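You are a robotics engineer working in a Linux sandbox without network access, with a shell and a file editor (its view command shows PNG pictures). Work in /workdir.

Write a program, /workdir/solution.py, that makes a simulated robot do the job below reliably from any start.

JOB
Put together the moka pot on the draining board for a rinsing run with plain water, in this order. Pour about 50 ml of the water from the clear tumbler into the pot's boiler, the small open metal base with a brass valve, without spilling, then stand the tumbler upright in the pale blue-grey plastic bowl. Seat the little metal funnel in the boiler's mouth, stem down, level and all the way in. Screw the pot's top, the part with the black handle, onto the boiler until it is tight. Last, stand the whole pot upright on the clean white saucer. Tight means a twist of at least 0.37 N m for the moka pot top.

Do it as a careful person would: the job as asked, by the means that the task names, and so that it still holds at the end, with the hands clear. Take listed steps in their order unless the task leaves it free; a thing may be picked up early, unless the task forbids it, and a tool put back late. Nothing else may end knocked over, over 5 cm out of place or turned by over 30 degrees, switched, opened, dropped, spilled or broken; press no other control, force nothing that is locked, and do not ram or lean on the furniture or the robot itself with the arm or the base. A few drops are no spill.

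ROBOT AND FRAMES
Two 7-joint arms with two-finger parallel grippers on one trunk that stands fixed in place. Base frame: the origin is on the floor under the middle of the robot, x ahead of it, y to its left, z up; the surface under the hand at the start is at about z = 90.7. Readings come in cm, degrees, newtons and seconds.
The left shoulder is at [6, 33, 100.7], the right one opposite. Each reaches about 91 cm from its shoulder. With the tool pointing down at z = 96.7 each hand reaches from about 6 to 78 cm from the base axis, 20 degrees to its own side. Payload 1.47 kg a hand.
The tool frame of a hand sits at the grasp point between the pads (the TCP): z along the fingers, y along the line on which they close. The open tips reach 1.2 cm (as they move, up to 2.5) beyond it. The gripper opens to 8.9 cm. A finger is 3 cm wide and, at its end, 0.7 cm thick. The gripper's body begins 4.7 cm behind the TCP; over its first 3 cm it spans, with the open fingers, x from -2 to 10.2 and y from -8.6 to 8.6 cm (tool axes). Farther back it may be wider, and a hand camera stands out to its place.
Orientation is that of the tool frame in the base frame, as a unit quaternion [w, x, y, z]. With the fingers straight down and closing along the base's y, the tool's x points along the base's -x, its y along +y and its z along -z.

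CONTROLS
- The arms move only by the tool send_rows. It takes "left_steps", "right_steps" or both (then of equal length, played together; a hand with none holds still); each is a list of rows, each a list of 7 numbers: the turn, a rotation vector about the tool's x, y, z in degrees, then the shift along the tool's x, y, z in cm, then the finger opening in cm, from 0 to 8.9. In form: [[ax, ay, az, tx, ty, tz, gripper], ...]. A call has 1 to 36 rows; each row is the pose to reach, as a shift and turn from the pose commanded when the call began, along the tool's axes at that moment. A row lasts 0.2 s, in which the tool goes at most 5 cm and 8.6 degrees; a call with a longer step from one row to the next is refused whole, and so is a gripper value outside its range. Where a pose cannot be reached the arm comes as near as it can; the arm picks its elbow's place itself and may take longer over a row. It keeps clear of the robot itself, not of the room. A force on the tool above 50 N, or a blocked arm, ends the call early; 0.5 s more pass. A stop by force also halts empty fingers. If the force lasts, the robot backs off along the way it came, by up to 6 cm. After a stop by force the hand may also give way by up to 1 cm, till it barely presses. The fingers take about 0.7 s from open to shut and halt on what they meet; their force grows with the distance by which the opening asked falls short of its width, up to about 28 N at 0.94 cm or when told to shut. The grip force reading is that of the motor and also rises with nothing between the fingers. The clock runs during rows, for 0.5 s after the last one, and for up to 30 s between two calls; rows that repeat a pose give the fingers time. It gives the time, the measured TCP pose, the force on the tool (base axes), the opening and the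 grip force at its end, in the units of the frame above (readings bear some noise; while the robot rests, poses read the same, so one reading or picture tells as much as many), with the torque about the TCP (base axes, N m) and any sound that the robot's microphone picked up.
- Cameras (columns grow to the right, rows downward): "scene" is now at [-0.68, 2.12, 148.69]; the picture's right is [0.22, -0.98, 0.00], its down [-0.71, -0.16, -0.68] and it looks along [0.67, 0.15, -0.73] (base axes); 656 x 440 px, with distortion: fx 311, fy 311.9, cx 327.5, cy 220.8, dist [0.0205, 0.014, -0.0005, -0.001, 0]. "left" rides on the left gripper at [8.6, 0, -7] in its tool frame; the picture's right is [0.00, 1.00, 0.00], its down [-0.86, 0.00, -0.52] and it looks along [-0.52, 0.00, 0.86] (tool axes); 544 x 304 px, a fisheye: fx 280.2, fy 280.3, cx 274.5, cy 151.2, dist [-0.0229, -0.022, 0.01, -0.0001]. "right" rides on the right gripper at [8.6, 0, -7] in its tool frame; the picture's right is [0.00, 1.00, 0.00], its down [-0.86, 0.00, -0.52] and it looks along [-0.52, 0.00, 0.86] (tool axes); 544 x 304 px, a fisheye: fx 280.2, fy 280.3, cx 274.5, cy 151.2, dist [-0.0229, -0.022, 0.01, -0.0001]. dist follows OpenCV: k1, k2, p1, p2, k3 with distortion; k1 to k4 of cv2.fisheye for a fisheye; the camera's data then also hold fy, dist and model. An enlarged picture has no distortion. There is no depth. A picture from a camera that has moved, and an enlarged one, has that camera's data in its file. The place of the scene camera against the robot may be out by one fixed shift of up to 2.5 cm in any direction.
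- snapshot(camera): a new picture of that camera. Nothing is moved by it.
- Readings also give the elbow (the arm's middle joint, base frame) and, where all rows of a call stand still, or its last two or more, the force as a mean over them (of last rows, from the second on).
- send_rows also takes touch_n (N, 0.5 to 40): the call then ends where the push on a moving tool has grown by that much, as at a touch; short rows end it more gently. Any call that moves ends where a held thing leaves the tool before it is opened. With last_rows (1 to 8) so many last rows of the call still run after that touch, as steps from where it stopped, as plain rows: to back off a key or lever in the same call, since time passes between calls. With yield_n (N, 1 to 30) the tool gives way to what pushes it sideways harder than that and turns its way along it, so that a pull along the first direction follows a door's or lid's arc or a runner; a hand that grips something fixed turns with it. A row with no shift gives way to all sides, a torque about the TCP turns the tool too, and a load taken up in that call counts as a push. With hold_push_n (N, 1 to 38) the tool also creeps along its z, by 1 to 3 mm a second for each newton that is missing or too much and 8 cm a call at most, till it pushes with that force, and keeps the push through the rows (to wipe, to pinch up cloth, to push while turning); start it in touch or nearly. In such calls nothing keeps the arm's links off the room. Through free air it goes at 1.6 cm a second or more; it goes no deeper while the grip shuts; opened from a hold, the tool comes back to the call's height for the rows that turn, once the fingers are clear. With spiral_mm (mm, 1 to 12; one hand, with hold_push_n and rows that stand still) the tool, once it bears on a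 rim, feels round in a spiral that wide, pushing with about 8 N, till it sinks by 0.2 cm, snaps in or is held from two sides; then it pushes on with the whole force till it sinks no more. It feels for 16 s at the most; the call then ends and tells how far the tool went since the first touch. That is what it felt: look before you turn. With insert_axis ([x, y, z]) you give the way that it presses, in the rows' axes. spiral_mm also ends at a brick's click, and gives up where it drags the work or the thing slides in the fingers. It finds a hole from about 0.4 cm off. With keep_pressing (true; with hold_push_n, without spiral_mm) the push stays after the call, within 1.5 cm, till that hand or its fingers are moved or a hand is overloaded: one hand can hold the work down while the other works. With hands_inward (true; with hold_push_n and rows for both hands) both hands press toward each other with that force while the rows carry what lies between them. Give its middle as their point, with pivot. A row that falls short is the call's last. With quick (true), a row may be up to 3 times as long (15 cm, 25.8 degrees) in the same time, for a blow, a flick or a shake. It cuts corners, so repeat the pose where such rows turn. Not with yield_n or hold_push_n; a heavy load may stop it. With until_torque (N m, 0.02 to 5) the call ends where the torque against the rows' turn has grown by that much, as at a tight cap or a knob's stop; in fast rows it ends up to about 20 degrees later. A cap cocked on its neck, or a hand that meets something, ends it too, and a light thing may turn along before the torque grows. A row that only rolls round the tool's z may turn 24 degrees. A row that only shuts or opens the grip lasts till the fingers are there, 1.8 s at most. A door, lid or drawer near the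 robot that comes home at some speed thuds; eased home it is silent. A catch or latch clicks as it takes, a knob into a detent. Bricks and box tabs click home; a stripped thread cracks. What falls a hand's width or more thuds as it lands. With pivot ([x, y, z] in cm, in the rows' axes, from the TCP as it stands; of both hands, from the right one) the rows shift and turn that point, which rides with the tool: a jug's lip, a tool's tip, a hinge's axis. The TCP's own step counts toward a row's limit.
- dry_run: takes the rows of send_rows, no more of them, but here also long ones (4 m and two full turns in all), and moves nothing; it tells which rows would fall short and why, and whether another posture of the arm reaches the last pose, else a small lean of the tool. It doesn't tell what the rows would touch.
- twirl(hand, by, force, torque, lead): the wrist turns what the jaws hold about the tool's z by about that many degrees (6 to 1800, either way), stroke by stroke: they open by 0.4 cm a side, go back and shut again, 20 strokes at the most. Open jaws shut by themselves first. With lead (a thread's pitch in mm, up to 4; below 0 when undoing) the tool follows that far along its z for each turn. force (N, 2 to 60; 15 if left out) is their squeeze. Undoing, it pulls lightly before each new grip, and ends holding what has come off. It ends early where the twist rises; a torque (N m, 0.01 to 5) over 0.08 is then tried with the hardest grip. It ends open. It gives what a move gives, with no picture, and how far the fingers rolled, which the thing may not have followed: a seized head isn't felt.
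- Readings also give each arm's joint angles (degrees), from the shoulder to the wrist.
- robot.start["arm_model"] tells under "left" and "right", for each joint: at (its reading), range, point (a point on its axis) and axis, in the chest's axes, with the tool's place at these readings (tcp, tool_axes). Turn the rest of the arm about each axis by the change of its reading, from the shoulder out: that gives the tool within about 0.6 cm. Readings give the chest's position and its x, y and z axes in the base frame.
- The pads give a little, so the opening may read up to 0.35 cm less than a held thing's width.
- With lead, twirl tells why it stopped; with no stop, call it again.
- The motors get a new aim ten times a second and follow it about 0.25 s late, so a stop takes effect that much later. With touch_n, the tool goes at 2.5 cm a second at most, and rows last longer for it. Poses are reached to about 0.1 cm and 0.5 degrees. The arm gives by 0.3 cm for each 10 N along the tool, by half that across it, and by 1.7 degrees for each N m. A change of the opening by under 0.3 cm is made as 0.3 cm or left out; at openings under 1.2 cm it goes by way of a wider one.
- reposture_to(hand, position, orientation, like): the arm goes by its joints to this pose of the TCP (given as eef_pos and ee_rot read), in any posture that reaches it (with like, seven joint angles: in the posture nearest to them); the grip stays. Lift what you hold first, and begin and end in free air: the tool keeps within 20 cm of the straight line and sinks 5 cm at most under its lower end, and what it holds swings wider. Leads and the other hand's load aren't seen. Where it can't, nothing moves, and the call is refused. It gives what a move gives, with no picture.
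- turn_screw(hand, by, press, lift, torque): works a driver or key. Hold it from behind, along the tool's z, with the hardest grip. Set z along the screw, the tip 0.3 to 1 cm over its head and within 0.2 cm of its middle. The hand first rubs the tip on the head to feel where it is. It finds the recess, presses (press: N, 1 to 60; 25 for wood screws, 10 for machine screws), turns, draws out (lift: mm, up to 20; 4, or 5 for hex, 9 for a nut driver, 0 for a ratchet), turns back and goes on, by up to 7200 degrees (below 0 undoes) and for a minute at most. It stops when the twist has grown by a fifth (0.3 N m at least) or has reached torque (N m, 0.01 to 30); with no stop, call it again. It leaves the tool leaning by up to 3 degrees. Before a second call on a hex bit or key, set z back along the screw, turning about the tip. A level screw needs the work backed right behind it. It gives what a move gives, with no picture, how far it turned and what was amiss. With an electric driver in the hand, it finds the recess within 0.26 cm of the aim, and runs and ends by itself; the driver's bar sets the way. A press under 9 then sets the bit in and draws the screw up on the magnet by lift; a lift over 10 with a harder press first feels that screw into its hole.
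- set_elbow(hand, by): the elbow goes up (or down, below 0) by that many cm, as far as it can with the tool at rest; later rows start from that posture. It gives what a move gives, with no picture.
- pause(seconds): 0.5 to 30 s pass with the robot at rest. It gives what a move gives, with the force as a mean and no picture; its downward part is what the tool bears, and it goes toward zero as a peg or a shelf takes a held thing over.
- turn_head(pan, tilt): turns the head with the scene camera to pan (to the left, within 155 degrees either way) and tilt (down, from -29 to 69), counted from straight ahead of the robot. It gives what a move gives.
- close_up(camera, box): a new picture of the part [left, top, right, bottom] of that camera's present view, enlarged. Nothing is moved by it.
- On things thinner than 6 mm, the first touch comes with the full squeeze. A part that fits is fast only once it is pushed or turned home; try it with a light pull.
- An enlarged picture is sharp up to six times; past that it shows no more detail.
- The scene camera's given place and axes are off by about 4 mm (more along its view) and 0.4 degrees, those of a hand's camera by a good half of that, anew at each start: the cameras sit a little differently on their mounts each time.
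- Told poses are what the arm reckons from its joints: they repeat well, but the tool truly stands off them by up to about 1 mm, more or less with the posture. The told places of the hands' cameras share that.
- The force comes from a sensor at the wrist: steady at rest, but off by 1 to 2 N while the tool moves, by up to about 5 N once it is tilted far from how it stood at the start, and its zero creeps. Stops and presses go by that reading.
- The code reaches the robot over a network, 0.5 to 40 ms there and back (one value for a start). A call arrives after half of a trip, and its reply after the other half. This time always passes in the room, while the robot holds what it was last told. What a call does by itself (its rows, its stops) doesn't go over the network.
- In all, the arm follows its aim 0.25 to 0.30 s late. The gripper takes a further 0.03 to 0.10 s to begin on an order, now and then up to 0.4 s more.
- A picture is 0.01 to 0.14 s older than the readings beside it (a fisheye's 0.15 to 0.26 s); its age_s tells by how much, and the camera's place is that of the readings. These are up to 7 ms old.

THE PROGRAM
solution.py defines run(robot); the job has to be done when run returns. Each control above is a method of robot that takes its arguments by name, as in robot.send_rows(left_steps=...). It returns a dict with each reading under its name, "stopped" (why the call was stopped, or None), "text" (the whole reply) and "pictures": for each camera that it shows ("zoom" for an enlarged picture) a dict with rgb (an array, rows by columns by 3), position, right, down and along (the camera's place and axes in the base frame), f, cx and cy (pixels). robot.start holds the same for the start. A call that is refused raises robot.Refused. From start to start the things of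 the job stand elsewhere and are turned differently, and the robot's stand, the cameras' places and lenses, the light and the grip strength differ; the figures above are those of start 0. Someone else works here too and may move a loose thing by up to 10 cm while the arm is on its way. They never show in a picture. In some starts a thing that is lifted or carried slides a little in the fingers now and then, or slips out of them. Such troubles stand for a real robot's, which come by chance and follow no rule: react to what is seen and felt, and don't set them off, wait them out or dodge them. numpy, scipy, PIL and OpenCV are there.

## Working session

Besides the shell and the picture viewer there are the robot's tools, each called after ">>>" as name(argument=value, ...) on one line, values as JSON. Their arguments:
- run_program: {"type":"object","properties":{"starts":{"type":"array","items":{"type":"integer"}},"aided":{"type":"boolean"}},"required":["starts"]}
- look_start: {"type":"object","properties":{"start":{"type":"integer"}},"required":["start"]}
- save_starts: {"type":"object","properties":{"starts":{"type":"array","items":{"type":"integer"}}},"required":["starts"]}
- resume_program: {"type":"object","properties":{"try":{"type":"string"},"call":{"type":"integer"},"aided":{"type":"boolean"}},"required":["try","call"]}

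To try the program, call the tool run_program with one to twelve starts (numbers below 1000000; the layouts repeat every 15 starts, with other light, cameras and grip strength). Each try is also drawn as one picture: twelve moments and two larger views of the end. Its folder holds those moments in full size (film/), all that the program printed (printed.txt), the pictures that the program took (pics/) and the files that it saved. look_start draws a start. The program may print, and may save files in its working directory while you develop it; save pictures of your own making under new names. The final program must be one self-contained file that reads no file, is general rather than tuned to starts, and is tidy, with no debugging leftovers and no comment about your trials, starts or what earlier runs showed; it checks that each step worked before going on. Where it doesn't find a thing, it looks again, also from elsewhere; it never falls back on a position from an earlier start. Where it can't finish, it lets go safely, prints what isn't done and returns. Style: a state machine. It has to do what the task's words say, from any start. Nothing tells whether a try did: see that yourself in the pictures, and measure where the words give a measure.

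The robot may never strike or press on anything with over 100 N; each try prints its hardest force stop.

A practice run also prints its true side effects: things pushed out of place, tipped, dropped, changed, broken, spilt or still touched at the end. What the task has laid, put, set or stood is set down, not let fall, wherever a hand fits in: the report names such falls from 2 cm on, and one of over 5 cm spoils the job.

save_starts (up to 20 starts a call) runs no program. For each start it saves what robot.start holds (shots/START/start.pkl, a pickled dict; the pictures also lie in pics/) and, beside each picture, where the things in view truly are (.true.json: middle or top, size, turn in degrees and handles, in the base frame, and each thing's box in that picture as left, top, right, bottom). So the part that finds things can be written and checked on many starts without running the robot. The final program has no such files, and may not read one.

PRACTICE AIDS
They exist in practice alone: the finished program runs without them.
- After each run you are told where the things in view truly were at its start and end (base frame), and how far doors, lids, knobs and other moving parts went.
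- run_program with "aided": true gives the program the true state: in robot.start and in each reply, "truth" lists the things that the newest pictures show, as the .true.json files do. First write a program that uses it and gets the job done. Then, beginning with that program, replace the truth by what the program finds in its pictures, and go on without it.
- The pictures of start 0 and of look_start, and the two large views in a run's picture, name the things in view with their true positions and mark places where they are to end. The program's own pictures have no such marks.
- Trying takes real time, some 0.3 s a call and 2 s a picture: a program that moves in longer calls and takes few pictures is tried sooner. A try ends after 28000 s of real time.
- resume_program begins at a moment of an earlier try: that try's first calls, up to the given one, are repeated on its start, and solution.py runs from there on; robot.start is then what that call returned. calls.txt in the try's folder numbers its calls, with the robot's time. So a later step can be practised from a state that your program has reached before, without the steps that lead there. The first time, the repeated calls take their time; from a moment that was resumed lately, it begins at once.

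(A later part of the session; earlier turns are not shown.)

```bash
cd /workdir/dev; cat src/20_vision.py
```

```text
# ---------------------------------------------------------------- pictures

class Picture:
    """A picture of a hand's camera, plain (a fisheye) or enlarged, with that camera's place put right by shift."""

    def __init__(self, data, shift=np.zeros(3)):
        u, _, vt = np.linalg.svd(np.array([data['right'], data['down'], data['along']], float))
        self.axes, self.eye = u @ vt, np.array(data['position'], float) + shift
        self.focal = np.array([data['f'], data.get('fy') or data['f']])
        self.middle = np.array([data['cx'], data['cy']])
        self.bend = data['dist'] if data.get('model') == 'fisheye' else None
        self.rgb = cv2.GaussianBlur(np.asarray(data['rgb'], np.float32), (0, 0), 1.0 if self.bend is None else 0.6) + 8.0

    def pixels(self, points):
        seen = (points - self.eye) @ self.axes.T
        if self.bend is None:
            return self.middle + self.focal * seen[..., :2] / np.maximum(seen[..., 2:], 1e-6)
        off_axis = np.linalg.norm(seen[..., :2], axis=-1, keepdims=True) + 1e-9
        angle = np.arctan2(off_axis, seen[..., 2:])
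        bent = angle * np.polyval([*self.bend[::-1], 1.0], np.minimum(angle, 1.2) ** 2)
        return self.middle + self.focal * seen[..., :2] * bent / off_axis

    def in_frame(self, origin, axes):
        """The same picture with its camera's place told in another frame."""
        picture = copy.copy(self)
        picture.eye, picture.axes = (self.eye - origin) @ axes, self.axes @ axes
        return picture

    def slopes(self, blur):
        """The way in which it gets brighter at each pixel, with a length that nears 1 at a clear edge."""
        light = cv2.GaussianBlur(brightness(self.rgb), (0, 0), blur)
        slopes = np.nan_to_num(np.stack(np.gradient(light)[::-1], axis=-1)) * blur
        return slopes / np.sqrt((slopes ** 2).sum(-1, keepdims=True) + 0.025 ** 2)

    def hide(self, corners):
        """Blanks the part of the picture that a convex body covers."""
        hull = cv2.convexHull(np.clip(self.pixels(corners), -5000, 5000).astype(np.int32))
        cv2.fillConvexPoly(self.rgb, hull, (math.nan,) * 3)

    def colours(self, points, blur=0.0):
        """The colours at an array of points with two index axes, blurred over so many cm; nan outside the picture."""
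        rgb = self.rgb
        if blur:
            distance = np.linalg.norm(points.mean(axis=(0, 1)) - self.eye)
            rgb = cv2.GaussianBlur(rgb, (0, 0), max(0.3, blur * self.focal[0] / distance))
        return cv2.remap(rgb, self.pixels(points).astype(np.float32), None, cv2.INTER_LINEAR,
                         borderValue=(math.nan,) * 3)


def plan(pictures, corner, cell, shape, z):
    """The level plane at height z as seen from straight above: rows go along x, columns along y."""
    points = np.full((*shape, 3), z, np.float32)
    points[..., :2] = corner + cell * np.indices(shape).transpose(1, 2, 0)
    rgb = pictures[0].colours(points, 0.4 * cell)
    for picture in pictures[1:]:
        rgb = np.where(np.isnan(rgb), picture.colours(points, 0.4 * cell), rgb)
    return rgb


def brightness(rgb):
    return np.log(rgb.mean(axis=-1))


def blueness(rgb):
    return np.log(rgb[..., 2] / rgb[..., 0])


@dataclass(frozen=True)
class Ring:
    """A level ring of a thing and what shows there.

    Edges: 'rise' and 'fall' get brighter or darker outward, 'edge' does either.
    Tones, against the board: 'dark', 'blue', 'cool' (a little blue) and 'warm'.
    facing bounds the cosine between a point's outward direction and the way to the camera.
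    """
    shows: str
    radius: float
    height: float
    weight: float = 1.0
    facing: tuple = (-1.0, 1.0)
    corners: int = 0
    turn: float = 0.0

    def points(self, count):
        """Points round the ring over the thing's foot, and the outward normal at each."""
        angles = (np.arange(count) + 0.5) * 2 * math.pi / count
        across, radii = angles, np.full(count, self.radius)
        if self.corners:
            sector = 2 * math.pi / self.corners
            across = (angles // sector + 0.5) * sector
            radii = radii * math.cos(sector / 2) / np.cos(angles - across)
        angles, across = angles + math.radians(self.turn), across + math.radians(self.turn)
        points = np.column_stack([radii * np.cos(angles), radii * np.sin(angles), np.full(count, self.height)])
        return points, np.column_stack([np.cos(across), np.sin(across), np.zeros(count)])


# What gives each thing away in a wide search.
SIGNS = {
    'tumbler': [Ring('fall', 3.66, 9.2), Ring('rise', 4.03, 9.2)],
    'bowl': [Ring('edge', 7.4, 7.55), Ring('blue', 6.6, 7.55), Ring('blue', 3.5, 7.55, 0.5)],
    'boiler': [Ring('rise', 2.48, 5.5), Ring('dark', 1.7, 5.5), Ring('edge', 3.4, 0.2), Ring('warm', 2.9, 2.5)],
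    'funnel': [Ring('rise', 2.3, 5.1, 0.5), Ring('edge', 2.3, 5.1, 0.5), Ring('rise', 1.9, 5.1),
               Ring('dark', 1.5, 5.1, 0.5)],
    'top': [Ring('edge', 3.56, 7.0), Ring('rise', 0.95, 10.0, 0.7), Ring('dark', 0.5, 10.0, 0.7)],
    'saucer': [Ring('edge', 7.5, 1.95), Ring('edge', 3.3, 1.0, 0.5), Ring('cool', 5.5, 1.95, 0.7)],
}

# The sharp edges by which each thing is measured.
OUTLINE = {
    'tumbler': [Ring('rise', 3.96, 9.15, facing=(-1.0, 0.3)), Ring('fall', 3.73, 9.2, facing=(0.3, 1.0))],
    'bowl': [Ring('edge', 7.3, 7.55)],
    'boiler': [Ring('rise', 2.44, 5.5), Ring('edge', 2.215, 5.5, 0.6)],
    'funnel': [Ring('edge', 2.29, 5.1), Ring('edge', 1.95, 5.1)],
    'top': [Ring('edge', 3.7, 7.05, corners=10)],
    'saucer': [Ring('edge', 7.5, 1.95)],
    'base': [Ring('fall', 2.29, 5.65), Ring('edge', 1.95, 5.65)],
}

# The edges that show of a thing between the fingers, from the grip down.
HELD = {
    'tumbler': [*OUTLINE['tumbler'], Ring('rise', 3.96, 9.05, facing=(0.5, 1.0))],
    'boiler': OUTLINE['boiler'], 'base': OUTLINE['base'],
    'funnel': [Ring('rise', 1.967, 4.92), Ring('edge', 2.313, 4.92), Ring('edge', 2.07, 3.05, facing=(0.3, 1.0))],
    'top': [Ring('edge', 3.62, 6.88, facing=(0.7, 1.0), corners=10), Ring('edge', 2.79, 1.31, facing=(0.0, 1.0)),
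            Ring('edge', 2.49, 1.31, facing=(0.4, 1.0), corners=10), Ring('edge', 2.76, -0.05, facing=(0.3, 1.0))],
}
SIGNS['base'] = SIGNS['boiler']
SIGNS['pot'], OUTLINE['pot'], HELD['pot'] = ([replace(ring, height=ring.height + TOP_SEAT) for ring in rings['top']]
                                             for rings in (SIGNS, OUTLINE, HELD))


def likeness(pictures, rings, low, high, z, cell):
    """How well the rings show for each place of the foot on a grid from low to high (0 to 1)."""
    size = np.ceil((np.asarray(high) - low) / cell).astype(int) + 1
    border = math.ceil(max(ring.radius for ring in rings) / cell) + 1
    total = np.zeros(size, np.float32)
    for ring in rings:
        rgb = plan(pictures, np.asarray(low) - border * cell, cell, tuple(size + 2 * border), z + ring.height)
        light, blue = brightness(rgb), blueness(rgb)
        if np.isnan(light).all():
            continue
        if ring.shows in ('rise', 'fall', 'edge'):
            slopes = np.array(np.gradient(cv2.GaussianBlur(light, (0, 0), 0.7))) * 3.0
            if ring.shows == 'edge':
                tints = np.array(np.gradient(cv2.GaussianBlur(blue, (0, 0), 1.0))) * 4.0
                slopes = np.where((tints ** 2).sum(0) > (slopes ** 2).sum(0), tints, slopes)
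            slopes = np.nan_to_num(slopes / np.sqrt((slopes ** 2).sum(0) + 0.07 ** 2))
            if ring.shows == 'edge':
                slopes = np.array([slopes[0] ** 2 - slopes[1] ** 2, 2 * slopes[0] * slopes[1]])
        else:
            darker, bluer = np.nanmedian(light) - light, blue - np.nanmedian(blue)
            tone = {'dark': (darker - 0.3) / 0.5, 'blue': (bluer - 0.08) / 0.1, 'warm': (-bluer - 0.02) / 0.1,
                    'cool': np.minimum(bluer / 0.05, (0.2 - bluer) / 0.05)}[ring.shows]
            tone = np.nan_to_num(np.clip(tone, 0, 1))
        points, normals = ring.points(40)
        for (i, j), (x, y, _) in zip(np.round(points[:, :2] / cell).astype(int) + border, normals):
            window = np.s_[..., i:i + size[0], j:j + size[1]]
            if ring.shows in ('rise', 'fall', 'edge'):
                a, b = {'rise': (x, y), 'fall': (-x, -y), 'edge': (x * x - y * y, 2 * x * y)}[ring.shows]
                total += ring.weight * (a * slopes[0][window] + b * slopes[1][window])
            else:
                total += ring.weight * tone[window]
    return total / (40 * sum(ring.weight for ring in rings))


def peak(scores, low, cell):
    """The best score of a likeness map and its place."""
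    return float(scores.max()), low + cell * np.array(np.unravel_index(scores.argmax(), scores.shape))


def visible(rings, count, eye):
    """The rings' points that show from the eye (in the thing's frame), their normals and the signs of their edges."""
    parts = []
    for ring in rings:
        points, normals = ring.points(count)
        cosines = normals[:, :2] @ eye[:2] / np.linalg.norm(eye[:2])
        used = (ring.facing[0] - 1e-6 <= cosines) & (cosines <= ring.facing[1] + 1e-6)
        parts.append((points[used], normals[used], np.full(used.sum(), {'rise': 1, 'fall': -1, 'edge': 0}[ring.shows])))
    return (np.concatenate(part) for part in zip(*parts))


def agreement(picture, slopes, points, tangents, signs):
    """How well an edge with each tangent and sign shows at each point (-1 to 1)."""
    pixels = picture.pixels(points)
    along = picture.pixels(points + 0.01 * tangents) - pixels
    along /= np.linalg.norm(along, axis=-1, keepdims=True) + 1e-9
    seen = cv2.remap(slopes, pixels.astype(np.float32), None, cv2.INTER_LINEAR)
    across = seen[..., 1] * along[..., 0] - seen[..., 0] * along[..., 1]
    return np.where(signs == 0, across, signs * abs(across)) * across - (seen * along).sum(-1) ** 2


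def search(picture, rings, foot, axes, spread):
    """Tries placements all round a rough one, ever closer round the best; spread is as for trace."""
    pivot, spread = rings[0].height * UP, np.asarray(spread)
    points, normals, signs = visible(rings, 48, (picture.eye - foot) @ axes)
    random, kept = np.random.default_rng(0), np.zeros((1, 6))
    for blur, step in ((4.0, 1.0), (3.0, 0.4), (2.0, 0.2), (1.5, 0.1)):
        trials = np.vstack([kept, random.choice(kept, 3000) + step * random.normal(size=(3000, 6))])
        turned = (spin(trials[:, 3:] * spread[3:]) @ axes).transpose(0, 2, 1)
        feet = foot + axes @ pivot + trials[:, :3] * spread[:3] - pivot @ turned
        scores = agreement(picture, picture.slopes(blur), feet[:, None] + points @ turned,
                           np.cross(UP, normals) @ turned, signs).mean(1) - 0.01 * (trials ** 2).sum(1)
        kept = trials[np.argsort(-scores)[:40]]
    return feet[scores.argmax()], turned[scores.argmax()].T


def trace(picture, rings, foot, axes, spread, reach=0.12):
    """Fits the rings to the edges near them.

    spread is how far x, y, z (cm) and the turns about them (degrees) may be off.
    Returns the foot, the axes and the share of the outline that lies on edges.
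    """
    pivot, spread = rings[0].height * UP, np.asarray(spread, float)
    points, normals, signs = visible(rings, 120, (picture.eye - foot) @ axes)
    points, signs = points - pivot, signs[:, None]

    def placed(change):
        turned = spin(change[3:] * spread[3:]) @ axes
        return foot + axes @ pivot + change[:3] * spread[:3], turned

    change = np.zeros(6)
    for window in (reach, 0.75 * reach, 0.5 * reach, 0.5 * reach):
        middle, turned = placed(change)
        at, out = middle + points @ turned.T, normals @ turned.T
        offsets = np.linspace(-window, window, 17)
        line = at[:, None] + offsets[:, None] * out[:, None]
        inner, outer = (picture.colours(line + side * 0.03 * out[:, None]) for side in (-1, 1))
        step = np.nan_to_num(outer - inner)
        strength = np.where(signs == 0, np.sqrt((step ** 2).mean(-1)), signs * step.mean(-1))
        index, strongest = np.arange(len(at)), strength[:, 1:-1].argmax(1) + 1
        before, crest, after = (strength[index, strongest + k] for k in (-1, 0, 1))
        contrast = crest / np.nan_to_num((inner + outer).mean(-1)[index, strongest] / 2, nan=1e3)
        weights = np.clip((contrast - 0.015) / 0.05, 0, 1) * (crest > before) * (crest > after)
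        fraction = 0.5 * (before - after) / np.minimum(before - 2 * crest + after, -1e-6) * (weights > 0)
        edges = picture.pixels(at + (offsets[strongest] + fraction * (offsets[1] - offsets[0]))[:, None] * out)
        along = picture.pixels(at + 0.01 * np.cross(turned[:, 2], out)) - picture.pixels(at)
        across = along[:, ::-1] * [1, -1] / np.linalg.norm(along, axis=1, keepdims=True)
        tolerance = 0.15 * reach * np.linalg.norm(along, axis=1).mean() / 0.01

        def misses(trial):
            middle, turned = placed(trial)
            return ((picture.pixels(middle + points @ turned.T) - edges) * across).sum(1) / tolerance

        change = least_squares(lambda trial: np.concatenate([weights * misses(trial), 0.5 * trial]),
                               change, loss='cauchy').x
    middle, turned = placed(change)
    return middle - turned @ pivot, turned, float(np.mean((weights > 0.2) * (np.abs(misses(change)) < 1.5)))


def narrow_down(picture, rings, foot, axes, spread, leeway):
    """Searches finely round a rough place, nearer and farther by the share leeway too, and fits the rings there."""
    cell = 0.025 + rings[0].radius / 200
    ray = foot + rings[0].height * UP - picture.eye
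    turned = [replace(ring, turn=bearing(axes[:, 0])) for ring in rings]
    found = []
    for share in np.arange(-leeway, leeway + 0.001, 0.015):
        x, y, z = foot + share * ray
        low = np.array([x, y]) - 0.7
        score, place = peak(likeness([picture], turned, low, low + 1.4, z, cell), low, cell)
        found.append((score, np.array([*place, z])))
    return trace(picture, rings, best(found), axes, spread, 2.5 * cell)


def handle_heading(pictures, foot, name):
    """The way in which the black handle of the top or of the whole pot points; None for other things."""
    if name not in ('top', 'pot'):
        return None
    foot, headings = foot + (name == 'pot') * TOP_SEAT * UP, np.arange(0, 360, 3)
    points = np.array([[foot + radius * heading(angle) + height * UP for angle in headings]
                       for radius, height in ((4.6, 7.0), (5.0, 7.0), (5.4, 6.2), (5.7, 4.5))])
    light = np.array([brightness(picture.colours(points)) for picture in pictures])
    beside = np.fmin(np.roll(light, 5, axis=-1), np.roll(light, -5, axis=-1))
    darker = np.nan_to_num(beside - light).sum(axis=(0, 1))
    return wrap(float(headings[sum(np.roll(darker, k) * (3 - abs(k)) for k in range(-2, 3)).argmax()]))
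```

```bash
cd /workdir/dev; cat src/35_eyes.py src/40_hands.py
```

```text
# ---------------------------------------------------------------- finding things

@dataclass
class Sighting:
    """A fit of a thing's outline, with the axes of the tool and the camera's ray to the outline."""
    thing: Thing
    tool_axes: np.ndarray
    ray: np.ndarray

    def at_height(self, z):
        foot = self.thing.foot
        return replace(self.thing, foot=foot + self.ray * (z - foot[2]) / self.ray[2])


class Eyes:
    """Finds and measures things with the hands' cameras."""
    FIELD = np.array([31.0, -42.0]), np.array([83.0, 47.0])
    LEAST = {'bowl': 0.5, 'saucer': 0.42, 'tumbler': 0.38, 'pot': 0.66, 'top': 0.66,
             'base': 0.55, 'boiler': 0.62, 'funnel': 0.66}

    # How far each held thing is likely to move in the fingers: ahead, sideways, down (cm) and about them (degrees).
    PLAY = {'tumbler': (0.5, 0.1, 0.5, 2.0, 5.0, 0.01), 'top': (0.15, 0.1, 0.4, 5.0, 2.0, 1.0),
            'funnel': (0.2, 0.1, 0.3, 4.0, 3.0, 0.01)}
    PLAY.update(pot=PLAY['top'], boiler=PLAY['funnel'], base=PLAY['funnel'])

    def __init__(self, link):
        self.link = link
        self.errors = {'left': np.zeros(3), 'right': np.zeros(3)}

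    def develop(self, arm, data):
        """The picture with the camera's place put right and the hand's own fingers blanked."""
        pose, half = arm.pose, arm.reading('opening') / 2
        picture = Picture(data, pose.axes @ self.errors[arm.side])
        tip = 2.7 - 1.3 * (2 * half / WIDE) ** 3
        for side in (-1, 1):
            corners = [(x, side * (half + y), z) for x in (-1.65, 1.65)
                       for y, z in ((-0.2, tip), (1.0, tip), (-0.2, -4.0), (3.5, -4.0), (1.9, -1.0))]
            picture.hide(pose.at + np.array(corners) @ pose.axes.T)
        return picture

    def look(self, arm):
        self.link('pause', seconds=0.5)
        return self.develop(arm, self.link('snapshot', camera=arm.side)['pictures'][arm.side])

    def enlarge(self, arm, middle, half):
        half = float(np.clip(half, 45, 150))
        u, v = np.clip(middle, half, [543 - half, 303 - half]).tolist()
        reply = self.link('close_up', camera=arm.side, box=[u - half, v - half, u + half, v + half])
        return self.develop(arm, reply['pictures']['zoom'])

    def overview(self, arm):
        """Pictures of all that the camera sees: enlarged, plain, and with the fingers shut to see behind them."""
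        arm.grip(0.0)
        behind = self.look(arm)
        arm.grip(WIDE)
        whole = self.look(arm)
        return [self.enlarge(arm, (u, 110), 110) for u in (172, 372)] + [whole, behind]

    @staticmethod
    def rule_out(scores, low, cell, name, others):
        """Clears the places of a likeness map at which the thing would stand in another."""
        places = np.asarray(low) + cell * np.indices(scores.shape).transpose(1, 2, 0)
        for other in others:
            scores[np.linalg.norm(places - other.foot[:2], axis=-1) < SIZE[name][0] + SIZE[other.name][0] - 2.0] = 0
        return places

    def survey(self, views, names, known):
        """Those of the named things that show in the overviews; one seen before counts more near its last place."""
        (low, high), cell, found = self.FIELD, 0.14, {}
        for name in (name for name in self.LEAST if name in names):
            maps = [likeness(view, SIGNS[name], low, high, on_board([0, 0])[2], cell) for view in views]
            leeway = cv2.getStructuringElement(cv2.MORPH_ELLIPSE, (9, 9))
            scores = cv2.blur(np.mean([cv2.dilate(scores, leeway) for scores in maps], axis=0), (3, 3))
            places = self.rule_out(scores, low, cell, name, found.values())
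            if name in known:
                scores -= 0.15 * (np.linalg.norm(places - known[name].foot[:2], axis=-1) > 12.0)
            score, place = peak(scores, low, cell)
            note('survey', name, score, place)  #D
            if score > self.LEAST[name]:
                foot = on_board(place)
                found[name] = Thing(name, foot, handle_heading([view[2] for view in views], foot, name))
        return found

    def spot(self, picture, known, others, within):
        """Where a thing shows best near its known place, or None."""
        cell, low = 0.12, known.foot[:2] - within
        scores = np.max([likeness([picture], SIGNS[known.name], low, low + 2 * within, known.foot[2] + off, cell)
                         for off in (-0.25, 0.0, 0.25)], axis=0)
        nearby = [other for other in others if apart(other.foot, known.foot) > 2.5]
        places = self.rule_out(scores, low, cell, known.name, nearby)
        scores -= 0.1 * (np.linalg.norm(places - known.foot[:2], axis=-1) > 1.5)
        score, place = peak(scores, low, cell)
        note('spot', known.name, score, place - known.foot[:2])  #D
        return known.foot + on_board(place) - on_board(known.foot) if score > self.LEAST[known.name] else None

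    def still_there(self, arm, known, others):
        picture = self.look(arm)
        quality = trace(picture, OUTLINE[known.name], known.foot, spin((known.handle or 0.0) * UP),
                        [0.15, 0.15, 0.1, 0.01, 0.01, 0.01], 0.25)[2]
        note('outline', known.name, quality)  #D
        if quality > (0.38 if known.name == 'saucer' else 0.55):
            return True
        foot = self.spot(picture, known, others, 11.0)
        return foot is not None and apart(foot, known.foot) < 1.0

    def sight(self, arm, known, others):
        """Fits a thing's outline in an enlarged picture; None if it isn't seen."""
        picture, name = self.look(arm), known.name
        foot = self.spot(picture, known, others, 11.0)
        if foot is None:
            return None
        ring = OUTLINE[name][0]
        outline = picture.pixels(foot + replace(ring, radius=ring.radius + 1.0).points(24)[0])
        zoom = self.enlarge(arm, (outline.min(0) + outline.max(0)) / 2, np.ptp(outline, axis=0).max() / 2)
        handle = handle_heading([picture], foot, name)
        spread = [0.3, 0.3, 0.3, 0.01, 0.01, 0.01 if handle is None else 5.0]
        leeway = 0.015 if self.errors[arm.side].any() else 0.075
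        fitted, axes, quality = narrow_down(zoom, OUTLINE[name], foot, spin((handle or 0.0) * UP), spread, leeway)
        note('fit', name, quality, fitted - foot)  #D
        if quality < 0.25 or abs(fitted[2] - foot[2]) > 1.5:
            return None
        ray = fitted + ring.height * UP - zoom.eye
        return Sighting(Thing(name, fitted, None if handle is None else bearing(axes[:, 0])),
                        arm.pose.axes, ray / np.linalg.norm(ray))

    def measure(self, arm, known, others):
        """Where a thing stands exactly; None if it isn't seen."""
        sighting = self.sight(arm, known, others)
        if sighting is None:
            return None
        return sighting.at_height(known.foot[2] + on_board(sighting.thing.foot)[2] - on_board(known.foot)[2])

    def calibrate(self, arm, sightings):
        """Works out how far a camera sits off its told place, from sightings of one thing from opposite sides."""
        def misses(unknown):
            offs = [seen.thing.foot + seen.tool_axes @ unknown[:3] - on_board(unknown[3:]) for seen in sightings]
            return np.concatenate([off - 0.85 * (off @ seen.ray) * seen.ray for off, seen in zip(offs, sightings)])

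        error = self.errors[arm.side] + least_squares(misses, [0, 0, 0, *sightings[0].thing.foot[:2]]).x[:3]
        note('calibrated', arm.side, error)  #D
        if np.linalg.norm(error[:2]) > 0.9:
            raise Trouble(f'the {sightings[0].thing.name} is seen at two places')
        self.errors[arm.side] = error

    def check_load(self, arm):
        """Measures how the load sits in the fingers now; returns the picture with the thing's foot and axis in it."""
        picture, pose, load = self.look(arm), arm.pose, arm.load
        rings, play, frame = HELD[load.name], np.array(self.PLAY[load.name]), pose.axes @ FLIP
        inside = picture.in_frame(pose.at, frame)
        believed = FLIP @ load.foot, spin(swing(UP, FLIP @ load.axis)) @ spin((load.handle or 0.0) * UP)
        fits = [trace(inside, rings, *start, play / 2, 0.1) for start in (believed, search(inside, rings, *believed, play))]
        foot, axes, quality = fits[int(fits[1][2] > fits[0][2] + 0.03)]
        note('held', load.name, 'q', [fits[0][2], fits[1][2]], 'low', foot + rings[-1].height * axes[:, 2] - believed[0] - rings[-1].height * believed[1][:, 2], 'turn', swing(believed[1][:, 2], axes[:, 2]))  #D
        if quality < (0.25 if load.name == 'tumbler' else 0.35):
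            return picture, load.carried(pose).foot, pose.axes @ load.axis
        axis = FLIP @ axes[:, 2] if np.linalg.norm(swing(FLIP @ axes[:, 2], load.axis)) > 2.0 else load.axis
        arm.load = replace(load, axis=axis, foot=FLIP @ (foot + rings[-1].height * axes[:, 2]) - rings[-1].height * axis)
        return picture, pose.at + frame @ foot, frame @ axes[:, 2]

    def water(self, arm):
        """The water in the upright tumbler in the hand, in ml."""
        for _ in range(2):
            self.link('pause', seconds=1.0)
            level = water_level(*self.check_load(arm))
            if level is not None:
                return volume_at(level)
        raise Trouble('no water can be seen in the tumbler')


# ---------------------------------------------------------------- planning and handling

@dataclass(frozen=True)
class Hold:
    """How a thing is taken: the TCP's height over its foot, and the openings before, asked and expected."""
    height: float
    before: float
    asked: float
    width: float


FROM_ABOVE = {'boiler': Hold(6.6, 7.2, 4.3, 4.95), 'base': Hold(6.6, 7.2, 4.3, 4.95),
              'funnel': Hold(6.55, 7.0, 0.0, 4.6), 'tumbler': Hold(7.8, WIDE, 0.0, 7.85),
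              'top': Hold(6.0, WIDE, 0.0, 7.1), 'pot': Hold(6.0 + TOP_SEAT, WIDE, 0.0, 7.1)}

# The tumbler is poured from a grip that comes in aslant and stays a little short of its axis.
FROM_SIDE = Hold(3.5, WIDE, 0.0, 7.45)
SIDE_PITCH, SIDE_SHORT = 66.0, 1.05

# The headings of the left hand in that grip, counted from straight out from its shoulder, at which its wrist stays bent.
SIDE_TURNS = np.arange(-120, -14, 5)


class Hands:
    """Both arms, what they know of the things on the board, and the moves that all steps share."""

    def __init__(self, robot):
        self.link = Link(robot)
        self.left, self.right = self.arms = Arm(self.link, 'left'), Arm(self.link, 'right')
        self.eyes = Eyes(self.link)
        self.things = {}

    def holder(self, name):
        return next((arm for arm in self.arms if arm.load and arm.load.name == name), None)

    def besides(self, *names):
        return [thing for name, thing in self.things.items() if name not in names and not self.holder(name)]

    def sits_in(self, name, other):
        return not self.holder(name) and apart(self.things[name].foot, self.things[other].foot) < 2.0

    # ---- choosing poses

    def merit(self, arm, poses, balls, *ignored, least=0.4):
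        """How good poses are: None if out of reach or too tight, else the more room the better."""
        if not arm.reaches(*poses):
            return None
        room = clearance(poses, balls, self.besides(*ignored))
        return min(room, 3.0) - 0.4 * intrusion(poses, balls) if room >= least else None

    @staticmethod
    def backed_off(pose):
        """Where an open hand comes from and goes back to."""
        return pose.shifted(-8.0 * heading(pose.psi) + 4.0 * UP if pose.pitch > 40 else 7.0 * UP)

    def way_in(self, pose):
        return [self.backed_off(pose), *steps(self.backed_off(pose), [pose], 2.5)]

    def grasp_from_above(self, arm, thing, pitch=0.0):
        hold = FROM_ABOVE[thing.name]
        at = thing.foot + hold.height * UP
        outward = arm.outward(at)
        if thing.handle is None:
            headings = np.arange(-150, 151, 15) + outward
        else:
            headings = [outward + wrap(thing.handle + turn - outward) for turn in (180, 0, 144, 216, 36, -36)]
        under = [other.name for other in self.besides() if apart(other.foot, thing.foot) < 2.0]
        options = []
        for psi in headings:
            grasp = Pose(at, psi, pitch)
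            merit = self.merit(arm, [grasp], hand_balls(hold.before), thing.name, *under)
            if merit is not None:
                spout_ahead = thing.handle is not None and abs(wrap(psi - thing.handle)) > 170
                options.append((merit + spout_ahead - abs(psi - outward) / 200, grasp))
        return best(options)

    @staticmethod
    def side_pose(foot, psi):
        return Pose(foot + FROM_SIDE.height * UP - SIDE_SHORT * heading(psi), psi, SIDE_PITCH)

    def grasp_from_side(self, thing, least=0.4):
        options = []
        for turn in SIDE_TURNS:
            grasp = self.side_pose(thing.foot, self.left.outward(thing.foot) + turn)
            merit = self.merit(self.left, self.way_in(grasp), hand_balls(WIDE), thing.name, least=least)
            if merit is not None:
                options.append((merit - abs(turn + 50) / 60, grasp))
        return best(options)

    def placement(self, arm, foot, *ignored):
        """The best pose in which the arm stands its load upright at foot, or None."""
        options, balls = [], arm.balls(WIDE)
        aslant = arm.load.standing(foot, 0.0).pitch > 40
        for turn in arm.sign * SIDE_TURNS if aslant else range(-150, 151, 15):
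            pose = arm.load.standing(foot, arm.outward(foot) + turn)
            merit = self.merit(arm, self.way_in(pose), balls, *ignored)
            if merit is not None:
                options.append((merit - abs(pose.psi - arm.pose.psi) / 100, pose))
        return best(options)

    def free_spot(self, name, liked, fits, roomy=6.0):
        """A place between the things, near the liked one, at which the named thing fits its purpose."""
        thing = self.things[name]
        feet = np.array([other.foot[:2] for other in self.things.values()], np.float32)
        hull, spots = cv2.convexHull(feet), []
        for x in np.arange(max(37.0, feet[:, 0].min()), feet[:, 0].max() + 1, 1.0):
            for y in np.arange(feet[:, 1].min(), min(36.0, feet[:, 1].max() + 1), 1.0):
                if cv2.pointPolygonTest(hull, (float(x), float(y)), True) > -2.0:
                    foot = on_board([x, y])
                    room = clearance([Pose(foot, 0.0)], [(0, 0, 0, SIZE[name][0])], self.besides(name))
                    if room > 2.0:
                        spots.append((min(room, roomy) - apart(foot, liked) / 4, foot))
        for _, foot in sorted(spots, key=lambda spot: -spot[0]):
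            if fits(Thing(name, foot, thing.handle)):
                return foot
        return None

    # ---- moving about

    def travel(self, arm, goal):
        """Goes to the goal, as high as the things in between ask for."""
        start, balls, things = arm.pose, arm.balls(), self.besides()
        for z in np.arange(101.5, 135.0):
            ends = start.raised_to(z), goal.raised_to(z)
            way = [arm.leaned(pose) for pose in [ends[0], *steps(ends[0], ends[1:], 2.0)]]
            if clearance(way, balls, things) >= (1.2 if arm.load else 2.0):
                break
        arm.raise_elbow()
        arm.move(*ends, goal, stride=2.5 if arm.load else 4.5, eased=arm.load is not None)
        arm.raise_elbow()

    def park(self, arm):
        """Empties a hand and sends it off to its side."""
        if arm.load:
            self.set_aside(arm)
        at = np.array([30.0, arm.sign * 50.0, 122.0])
        if apart(arm.pose.at, at) > 1.0:
            self.travel(arm, Pose(at, -arm.sign * 10.0))

    def claim(self, arm):
        """Sends the other hand out of the way."""
        self.park(self.left if arm is self.right else self.right)

    # ---- looking

    @staticmethod
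    def viewpoint(thing, psi):
        """A pose over a thing from which the hand's camera sees it past the fingers."""
        radius, height = SIZE[thing.name]
        return Pose(thing.foot + (height + 4.0 + 1.5 * radius) * UP - 3.5 * heading(psi), psi)

    def study(self, arm, name, view=None):
        """Measures a thing from the pose view(thing), and follows it if it has been moved; returns that pose."""
        self.claim(arm)
        for _ in range(4):
            known = self.things[name]
            pose = view(known) if view else self.viewpoint(known, arm.outward(known.foot))
            if pose is None:
                raise Trouble(f'the {arm.side} hand cannot get at the {name}')
            self.travel(arm, pose)
            seen = self.eyes.measure(arm, known, self.besides(name))
            if seen is None:
                raise Trouble(f'the {name} is not where it was')
            self.things[name] = seen
            if apart(seen.foot, known.foot) < 1.2 and (seen.handle is None or abs(wrap(seen.handle - known.handle)) < 16):
                return pose
        raise Trouble(f'the {name} is seen at ever new places')

    def confirm(self, arm, name):
        if not self.eyes.still_there(arm, self.things[name], self.besides(name)):
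            raise Trouble(f'the {name} has been moved')

    # ---- taking and putting

    def close_on(self, arm, name, grasp, hold):
        """Feels its way to the grasp and shuts the fingers on the thing."""
        self.confirm(arm, name)
        if arm.feel(grasp, 0.5, 4.0) > 0.3:
            raise Trouble(f'the hand touched something on its way to the {name}')
        arm.move(grasp)
        self.eyes.debug(arm, 'at grasp')  #D
        width = arm.grip(hold.asked)
        if abs(width - hold.width) > 0.35:
            arm.grip(hold.before)
            raise Trouble(f'the fingers met {width:.1f} cm, not the {name}')
        arm.take_up(self.things[name])

    def lift(self, arm, by=1.5):
        arm.move(arm.pose.shifted(by * UP), stride=0.6, eased=True)
        self.eyes.debug(arm, 'lifted')  #D

    def take(self, arm, name, pitch=0.0):
        """Picks a thing up from above."""
        def view(thing):
            grasp = self.grasp_from_above(arm, thing, pitch)
            return grasp and self.viewpoint(thing, grasp.psi)

        hold = FROM_ABOVE[name]
        arm.grip(hold.before)
        psi = self.study(arm, name, view).psi
        thing = self.things[name]
        if thing.handle is not None:
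            psi += wrap(10 * (thing.handle - psi)) / 10
        grasp = Pose(thing.foot + hold.height * UP, psi, pitch)
        arm.move(grasp.shifted(4.5 * UP), stride=2.5)
        self.close_on(arm, name, grasp, hold)
        self.lift(arm)

    def hover(self, arm, foot, psi, height):
        """Brings the load over foot, allowing for how it sits in the fingers now; returns the pose that stands it there."""
        arm.move(arm.load.standing(foot + height * UP, psi), stride=1.5, eased=True)
        self.eyes.check_load(arm)
        pose = arm.load.standing(foot, psi)
        arm.move(pose.shifted(height * UP), stride=1.0)
        self.eyes.debug(arm, 'hover')  #D
        return pose

    def let_go(self, arm, foot):
        """Opens the fingers and notes that the load now stands at foot."""
        load, arm.load = arm.load, None
        self.things[load.name] = Thing(load.name, foot, load.carried(arm.pose).handle)
        arm.grip(FROM_ABOVE[load.name].before)

    def draw_back(self, arm):
        """Takes an open hand off what it has stood down."""
        pose = self.backed_off(arm.pose)
        arm.move(pose, pose.shifted(6.0 * UP * (pose.pitch > 40)), stride=2.0)

    def stand(self, arm, foot, psi, on=None):
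        """Lowers the load from just above till it rests at foot, and takes the hand off it."""
        pose = self.hover(arm, foot, psi, 2.2)
        if on:
            self.confirm(arm, on)
        short = arm.feel(pose.shifted(-1.0 * UP), 0.12, 2.0)
        note('lower', arm.load.name, short - 1.0)  #D
        if not 0.3 < short < 1.9:
            raise Trouble(f'the {arm.load.name} did not come to rest where it should')
        self.let_go(arm, foot)
        self.draw_back(arm)

    def put(self, arm, foot):
        psi = (self.placement(arm, foot) or arm.pose).psi
        self.travel(arm, arm.load.standing(foot + 2.2 * UP, psi))
        self.stand(arm, foot, psi)

    def set_aside(self, arm):
        """Stands the load down on the board, near where it was taken."""
        name = arm.load.name
        self.claim(arm)
        foot = self.free_spot(name, self.things[name].foot, lambda moved: self.placement(arm, moved.foot), 3.0)
        if foot is None:
            raise Trouble(f'there is no free place for the {name}')
        self.put(arm, foot)

    def shift(self, name, liked, fits):
        """Stands a thing at a free place that suits better, with a hand that reaches both."""
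        for pitch in (0.0, 12.0, 24.0):
            for arm in self.arms:
                if not self.grasp_from_above(arm, self.things[name], pitch):
                    continue
                foot = self.free_spot(name, liked, lambda moved: fits(moved) and self.grasp_from_above(arm, moved, pitch))
                if foot is not None:
                    note('SHIFT', name, arm.side, pitch, self.things[name].foot, foot)  #D
                    if arm.load:
                        self.set_aside(arm)
                        return self.shift(name, liked, fits)
                    self.take(arm, name, pitch)
                    return self.put(arm, foot)
        raise Trouble(f'the {name} cannot be stood where the hands can work on it')
```

```bash
cd /workdir/dev; cat src/50_job.py
```

```text
# ---------------------------------------------------------------- the job

WANTED_ML = 50.0
TWIST = 0.52
THREAD_TURN = 880.0

# The states at which the job's steps begin, and begin again after a trouble.
STEPS = {'calibrate': 'finding the things', 'clear_way': 'pouring 50 ml of water into the boiler',
         'stow_tumbler': 'standing the tumbler in the bowl', 'take_funnel': 'seating the funnel',
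         'take_top': 'screwing the top on', 'tighten': 'tightening the top', 'serve': 'standing the pot on the saucer'}
TRIES = 6

# The places (x, y to the hand's side, z) and pitches from which the board is looked over, in turn.
LOOKOUTS = [(37.0, 17.0, 130.0, 46.0), (44.0, 24.0, 126.0, 36.0), (36.0, 14.0, 122.0, 52.0)]


class Job(Hands):
    """The state machine: each state does one thing, checks it and returns the next state."""

    def __init__(self, robot):
        super().__init__(robot)
        self.step, self.troubles, self.looks = 'calibrate', [], 0
        self.full, self.lag, self.pours = None, 2.0, 0
        self.turned = 0.0

    def run(self, state='look_round'):
        while state:
            note('==', state, self.link.readings['time_s'], 'call', STATE['n']); _keep(self, state)  #D
            if state in STEPS and state != self.step:
                self.step, self.troubles, self.looks = state, [], 0
            try:
                state = getattr(self, state)()
            except Trouble as trouble:
                note('TROUBLE', trouble)  #D
                self.eyes.debug(None, 'trouble')  #D
                self.troubles.append(str(trouble))
                state = 'recover' if len(self.troubles) < TRIES else 'give_up'

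    # ---- troubles

    def back_off(self, arm):
        """Gets a hand clear of whatever it was at; tells whether it has lost what it held."""
        lost = arm.has_lost_load()
        if lost:
            thing, arm.load = arm.load.carried(arm.pose), None
            self.things[thing.name] = Thing(thing.name, on_board(thing.foot), thing.handle)
        if arm.load:
            pose = arm.pose.raised_to(min(arm.pose.at[2] + 5.0, 108.0))
            arm.move(pose, replace(arm.load.standing(pose.at, pose.psi), at=pose.at), stride=1.5, eased=True)
        elif arm.pose.at[2] < 112.0:
            arm.grip(min(arm.reading('opening') + 2.0, WIDE))
            self.draw_back(arm)
        return lost

    def recover(self):
        """Tries the step again: at once after a first small trouble, else after a new look at everything."""
        lost = [self.back_off(arm) for arm in self.arms]
        if self.step != 'calibrate' and len(self.troubles) == 1 and not any(lost):
            return self.step
        for arm in sorted(self.arms, key=lambda arm: arm.load is not None):
            self.park(arm)
        return 'look_round'

    def give_up(self):
        """Stands down what is held, gets the hands clear and tells what is left to do."""
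        for arm in self.arms:
            with suppress(Trouble):
                self.back_off(arm)
                self.park(arm)
            if arm.load:
                with suppress(Trouble):
                    arm.feel(arm.pose.shifted(-30.0 * UP), 0.3, 3.0)
                    self.let_go(arm, arm.load.carried(arm.pose).foot)
                    self.draw_back(arm)
        left = list(STEPS.values())[list(STEPS).index(self.step):]
        print(f'Stopped because {self.troubles[-1]}. Not done: {"; ".join(left)}.')

    # ---- finding things

    def look_round(self):
        x, y, z, pitch = LOOKOUTS[self.looks % len(LOOKOUTS)]
        self.looks += 1
        views = []
        for arm in self.arms:
            self.travel(arm, Pose(np.array([x, arm.sign * y, z]), 0.0, pitch))
            views.append(self.eyes.overview(arm))
        if self.step == 'calibrate':
            names = ['bowl', 'saucer', 'tumbler', 'top', 'boiler', 'funnel']
        else:
            names = [thing.name for thing in self.besides() if thing.foot[2] < on_board(thing.foot)[2] + 0.2]
        self.things.update(self.eyes.survey(views, names, self.things))
        missing = [name for name in names if name not in self.things]
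        if missing:
            raise Trouble(f'the {" and the ".join(missing)} could not be found')
        return self.step

    def calibrate(self):
        for arm in (self.right, self.left):
            self.claim(arm)
            funnel, sightings = self.things['funnel'], []
            for turn in (-90, 90):
                self.travel(arm, self.viewpoint(funnel, arm.outward(funnel.foot) + turn))
                sightings.append(self.eyes.sight(arm, funnel, self.besides('funnel')))
            if None in sightings:
                raise Trouble('the funnel is not where it was')
            self.eyes.calibrate(arm, sightings)
        return 'clear_way'

    # ---- the water

    def workable(self, boiler):
        """Whether both hands can work on the boiler there, with room for the top's handle to go round."""
        above = boiler.foot + 15.0 * UP
        return (all(arm.reaches(Pose(above, arm.outward(above))) for arm in self.arms)
                and apart(boiler.foot, self.things['bowl'].foot) > 15.0)

    def pourable(self, boiler):
        """Whether the boiler is workable there, with room beside it for the tumbler to be tipped."""
        load = Load.of(Thing('tumbler', boiler.foot), self.side_pose(boiler.foot, 0.0), FROM_SIDE.width)
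        return self.workable(boiler) and self.pouring_heading(load, boiler, 44.0, 80.0, 0.8) is not None

    def make_room(self, name, fits):
        if not fits(self.things[name]):
            self.shift(name, (43.0, 5.0), fits)

    def clear_way(self):
        if self.left.load:
            self.set_aside(self.left)
        self.make_room('boiler', self.pourable)
        self.study(self.left, 'boiler')
        if not self.pourable(self.things['boiler']):
            raise Trouble('there is no room to work on the boiler')
        return 'take_tumbler'

    def take_tumbler(self):
        arm = self.left
        arm.grip(WIDE)
        self.study(arm, 'tumbler')
        if self.grasp_from_side(self.things['tumbler']) is None:
            self.shift('tumbler', (45.0, 25.0), lambda moved: self.grasp_from_side(moved, 1.5))
            self.study(arm, 'tumbler')
        grasp = self.grasp_from_side(self.things['tumbler'])
        if grasp is None:
            raise Trouble('there is no room to take the tumbler from the side')
        self.travel(arm, self.backed_off(grasp).shifted(6.0 * UP))
        arm.move(self.backed_off(grasp), stride=2.5)
        self.close_on(arm, 'tumbler', grasp, FROM_SIDE)
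        self.lift(arm)
        return 'pour'

    @staticmethod
    def pouring(load, boiler, psi, tilt):
        """The pose that tilts the held tumbler with its lip just over the middle of the boiler's mouth."""
        radius, height = SIZE['tumbler']
        over = 0.6 + 2.5 / math.tan(math.radians(max(tilt, 15) + 3))
        where = boiler.foot + (SIZE['boiler'][1] + over) * UP + 0.2 * heading(psi)
        upright = load.standing(where, psi).axes
        lip = load.foot + height * load.axis + radius * heading(psi) @ upright
        return Pose.of(where, spin(tilt * heading(psi + 90)) @ upright, psi).placing(lip, where)

    def pouring_heading(self, load, boiler, first, last, least=0.4):
        options, balls = [], hand_balls(load.width) + load.balls()
        for turn in SIDE_TURNS[1::2]:
            psi = self.left.outward(boiler.foot) + turn
            poses = [self.pouring(load, boiler, psi, tilt) for tilt in np.linspace(first, last, 4)]
            poses.append(self.pouring(load, boiler, psi, 0).raised_to(poses[0].at[2] + 6.0))
            merit = self.merit(self.left, poses, balls, 'boiler', 'tumbler', least=least)
            if merit is not None:
                options.append((merit - abs(turn + 45) / 60, psi))
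        return best(options)

    def pour(self):
        """Tips the tumbler once, as far as should leave the right amount, while the right hand watches the boiler."""
        def tilted(tilt):
            return self.pouring(arm.load, boiler, psi, tilt)

        arm, boiler = self.left, self.things['boiler']
        water = self.eyes.water(arm)
        self.full = self.full or water
        if self.full - water > WANTED_ML - 5.0:
            return 'stow_tumbler'
        if self.pours == 5:
            raise Trouble('the water does not run')
        if arm.slide() > 0.6:
            raise Trouble('the tumbler has slid in the fingers')
        first = tilt_keeping(water) - 9.0
        last = min(tilt_keeping(self.full - WANTED_ML) + self.lag, 88.0)
        psi = self.pouring_heading(arm.load, boiler, first, last)
        if psi is None:
            raise Trouble('there is no room to pour')
        self.travel(self.right, Pose(boiler.foot + 27.0 * heading(-100) + 25.0 * UP, -100.0, -12.0))
        ready = tilted(first).shifted(2.0 * UP)
        upright = tilted(0).raised_to(ready.at[2] + 4.0)
        self.travel(arm, upright)
        arm.move(ready, stride=1.5, eased=True)
        self.eyes.check_load(arm)
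        arm.move(tilted(first), stride=1.0)
        self.eyes.debug(arm, 'ready')  #D
        poses = [tilted(tilt) for tilt in (*np.linspace(first, last, 21)[1:], *[last] * 10, *np.linspace(last, first, 7)[1:])]
        if not arm.can_follow(poses):
            raise Trouble('the left arm cannot tip the tumbler far enough')
        self.confirm(self.right, 'boiler')
        self.pours += 1
        stopped = arm.follow(poses)
        self.eyes.debug(arm, 'poured')  #D
        arm.move(ready, upright, stride=1.5, eased=True)
        water = self.eyes.water(arm)
        if not stopped:
            reached = np.linalg.norm(swing(UP, poses[20].axes @ arm.load.axis))
            self.lag = float(np.clip(reached - tilt_keeping(water), 0.0, self.lag + 3.0))
        note('POUR', psi, 'full %.1f first %.1f last %.1f poured %.1f lag %.1f' % (self.full, first, last, self.full - water, self.lag), stopped)  #D
        return 'pour'

    def stow_tumbler(self):
        """Changes to a grip from above, which fits into the bowl, and stands the tumbler in it."""
        def view(bowl):
            pose = self.placement(arm, bowl.foot + TUMBLER_SEAT * UP, 'bowl')
            return pose and pose.shifted(9.5 * UP)

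        arm = self.left
        if arm.load and arm.pose.pitch > 40:
            self.set_aside(arm)
        if arm.load is None:
            self.study(arm, 'bowl')
            self.take(arm, 'tumbler', pitch=15.0)
        psi = self.study(arm, 'bowl', view).psi
        self.stand(arm, self.things['bowl'].foot + TUMBLER_SEAT * UP, psi)
        self.study(arm, 'tumbler')
        bowl = self.eyes.measure(arm, self.things['bowl'], [])
        if bowl is None or apart(bowl.foot, self.things['tumbler'].foot) > 2.5:
            raise Trouble('the tumbler does not stand in the bowl')
        return 'take_funnel'

    # ---- the funnel

    def take_funnel(self):
        if self.sits_in('funnel', 'boiler'):
            return 'press_funnel'
        self.make_room('boiler', self.workable)
        if not self.holder('funnel'):
            arms = [arm for arm in (self.right, self.left) if self.grasp_from_above(arm, self.things['funnel'])]
            if not arms:
                raise Trouble('no hand can get at the funnel')
            self.take(arms[0], 'funnel')
        return 'seat_funnel'

    def seat_funnel(self):
        def view(boiler):
            pose = self.placement(arm, boiler.foot + FUNNEL_SEAT * UP, 'boiler')
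            return pose and pose.shifted(7.5 * UP - 3.5 * heading(pose.psi))

        arm = self.holder('funnel')
        psi = self.study(arm, 'boiler', view).psi
        foot = self.things['boiler'].foot + FUNNEL_SEAT * UP
        arm.move(arm.load.standing(foot + 6.0 * UP, psi), stride=1.5)
        seat = self.hover(arm, foot, psi, 3.0)
        arm.move(seat.shifted(2.4 * UP))
        arm.feel(seat.shifted(0.6 * UP), 0.06, 1.2)
        for radius in (0.2, 0.3, 0.45):
            note('  poke', arm.pose.at - seat.at, arm.reading('opening'))  #D
            if arm.pose.at[2] - seat.at[2] > 1.1:
                arm.wiggle(1.2, radius)
        note('funnel down', arm.pose.at - seat.at)  #D
        if arm.pose.at[2] - seat.at[2] > 1.3:
            raise Trouble("the funnel does not go into the boiler's mouth")
        self.let_go(arm, foot)
        self.draw_back(arm)
        return 'press_funnel'

    def press_funnel(self):
        """Presses the funnel's rim with both fingertips, which also feel whether it lies flush on the boiler."""
        def view(thing):
            grasp = self.grasp_from_above(arm, thing)
            return grasp and self.viewpoint(thing, grasp.psi)

        arm = min(self.arms, key=lambda arm: apart(arm.pose.at, self.things['boiler'].foot))
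        self.things['base'] = replace(self.things['boiler'], name='base')
        try:
            psi = self.study(arm, 'base', view).psi
        finally:
            foot = self.things.pop('base').foot
        arm.grip(3.4)
        flange = Pose(foot + 8.15 * UP, psi)
        arm.move(flange.shifted(3.5 * UP), stride=2.0)
        proud = arm.feel(flange.shifted(-0.6 * UP), 0.1, 4.0) - 0.6
        note('flange', proud)  #D
        if proud > 0.2:
            arm.wiggle(3.0, 0.25)
            proud = arm.pose.at[2] - flange.at[2]
            note('flange', proud)  #D
        self.draw_back(arm)
        self.eyes.debug(arm, 'pressed')  #D
        if abs(proud) > 0.25:
            raise Trouble('the funnel does not lie flush on the boiler')
        self.things['base'] = Thing('base', foot)
        del self.things['funnel'], self.things['boiler']
        return 'take_top'

    # ---- the top

    def take_top(self):
        arm = self.right
        if self.sits_in('top', 'base'):
            self.study(arm, 'top')
            self.things['base'] = Thing('base', on_board(self.things['top'].foot))
            return 'run_thread'
        self.make_room('base', self.workable)
        if arm.load is None:
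            if not self.grasp_from_above(arm, self.things['top']):
                self.shift('top', (52.0, -8.0), lambda moved: self.grasp_from_above(arm, moved))
            self.take(arm, 'top')
        return 'set_top'

    def top_height(self):
        """How far the held top is over its place on the boiler."""
        arm = self.right
        return arm.load.carried(arm.pose).foot[2] - self.things['base'].foot[2] - TOP_SEAT

    def stroke(self):
        """Presses the top down and turns it as far as the wrist goes; only turns with its collar on the neck count."""
        arm = self.right
        turn = (arm.pose.psi - arm.outward(arm.pose.at) + arm.ROLL) / 3
        for _ in range(3):
            low = self.top_height() < 0.8
            stopped = arm.screw(turn, hold_push_n=12.0, until_torque=0.35, keep_pressing=True)
            note('stroke', turn, stopped, self.top_height(), arm.reading('torque')[2], arm.reading('contact_force'))  #D
            self.turned += turn * low
        self.eyes.debug(arm, 'stroke')  #D
        if self.top_height() > 0.8:
            raise Trouble('the top sits cocked on the boiler')

    def leave_top(self):
        """Lets the top stand on the boiler, which may have been dragged a little."""
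        arm = self.right
        foot = on_board(arm.load.carried(arm.pose).foot)
        self.things['base'] = Thing('base', foot)
        self.let_go(arm, foot + TOP_SEAT * UP)

    def set_top(self):
        def view(base):
            psi = arm.outward(base.foot) + arm.ROLL
            return arm.load.standing(base.foot + (TOP_SEAT + 5.5) * UP - 4.5 * heading(psi), psi)

        arm = self.right
        psi = self.study(arm, 'base', view).psi
        seat = self.hover(arm, self.things['base'].foot + TOP_SEAT * UP, psi, 3.0)
        if not arm.feel(seat.shifted(-0.4 * UP), 0.12, 3.0):
            raise Trouble('the top did not meet the boiler')
        note('top short', self.top_height())  #D
        self.turned = 0.0
        self.stroke()
        self.leave_top()
        return 'run_thread'

    def run_thread(self):
        """Turns the top on by one more stroke; after the last one, lifts it to feel that the boiler comes along."""
        arm, top = self.right, self.things['top']
        at = top.foot + FROM_ABOVE['top'].height * UP
        limit = arm.outward(at) + arm.ROLL + 3.0
        psi = limit - min((limit - top.handle - turn) % 360 for turn in (180, 0, 144, 216, 36, -36))
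        arm.move(Pose(at + 4.5 * UP, arm.pose.psi), stride=2.0)
        arm.roll_to(psi)
        empty = arm.borne()
        self.close_on(arm, 'top', Pose(at, psi), FROM_ABOVE['top'])
        self.stroke()
        if self.turned < THREAD_TURN:
            self.leave_top()
            return 'run_thread'
        top = arm.load.carried(arm.pose)
        self.lift(arm, 3.0)
        note('pot weight', arm.borne() - empty)  #D
        if arm.borne() - empty < 2.0:
            raise Trouble('the thread did not catch')
        arm.load = arm.as_taken = replace(arm.load, name='pot', foot=arm.load.foot - TOP_SEAT * arm.load.axis)
        self.things['pot'] = Thing('pot', on_board(top.foot), top.handle)
        del self.things['top'], self.things['base']
        return 'tighten'

    def tighten(self):
        """Holds the pot up by its top and twists it against the left hand, which takes the boiler from the side."""
        arm, helper = self.right, self.left
        if arm.load is None:
            self.take(arm, 'pot')
        self.claim(arm)
        foot, side = on_board([46.0, -3.0]) + 18.0 * UP, -72.0
        hold = Pose(foot + 1.3 * UP - 0.8 * heading(side), side, 90.0)
        before = hold.shifted(-11.0 * heading(side))
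        helper.grip(WIDE)
        psi = next(turn for turn in np.arange(-arm.ROLL + 110, arm.ROLL, 5) + arm.outward(foot)
                   if 45 <= (side + 180 - turn - arm.load.handle) % 360 <= 200)
        self.travel(arm, arm.load.standing(foot, psi))
        self.travel(helper, before)
        self.hover(arm, foot, psi, 0.0)
        self.eyes.debug(helper, 'pot side')  #D
        if helper.feel(hold, 0.5, 4.0) > 0.3:
            raise Trouble('the left hand touched something on its way to the boiler')
        slack = arm.reading('torque')[2] - helper.reading('torque')[2]
        width, twist = helper.grip(0.0), 0.0
        if abs(width - 6.85) > 0.5:
            raise Trouble(f'the left fingers met {width:.1f} cm, not the boiler')
        log = []  #D
        while twist < TWIST and psi - arm.pose.psi < 100:
            if arm.screw(float(np.clip((TWIST - twist) / 0.055, 3.0, 8.0))):
                raise Trouble('the wrist was stopped')
            twist = (arm.reading('torque')[2] - helper.reading('torque')[2] - slack) / 2
            log.append('%d:%.2f' % (psi - arm.pose.psi, twist))  #D
        note('TWIST', width, *log)  #D
        helper.grip(WIDE)
        helper.move(before, stride=2.5)
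        self.park(helper)
        if twist < TWIST:
            raise Trouble('the top is still loose')
        return 'serve'

    def serve(self):
        def view(saucer):
            """A pose beside the saucer, from which the camera sees it past the pot."""
            options = []
            for psi in np.arange(-150, 151, 15) + arm.outward(saucer.foot):
                pose = arm.load.standing(saucer.foot + POT_SEAT * UP, psi)
                for turn in (-90, 90):
                    beside = pose.shifted(3.5 * UP + 12.0 * heading(psi + turn))
                    merit = self.merit(arm, [pose, beside], arm.balls(WIDE), 'saucer')
                    if merit is not None:
                        options.append((merit - abs(psi - arm.pose.psi) / 200 - apart(beside.at, (45, 0)) / 10, beside))
            return best(options)

        arm = self.right
        if arm.load is None:
            self.take(arm, 'pot')
        psi = self.study(arm, 'saucer', view).psi
        foot = self.things['saucer'].foot + POT_SEAT * UP
        self.travel(arm, arm.load.standing(foot + 3.0 * UP, psi))
        self.stand(arm, foot, psi, on='saucer')
        self.study(arm, 'pot', lambda pot: self.viewpoint(pot, psi).shifted(3.0 * UP + 2.5 * heading(psi)))
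        self.confirm(arm, 'saucer')
        if apart(self.things['saucer'].foot, self.things['pot'].foot) > 1.5:
            raise Trouble('the pot does not stand in the middle of the saucer')
        self.park(arm)
        return None
```

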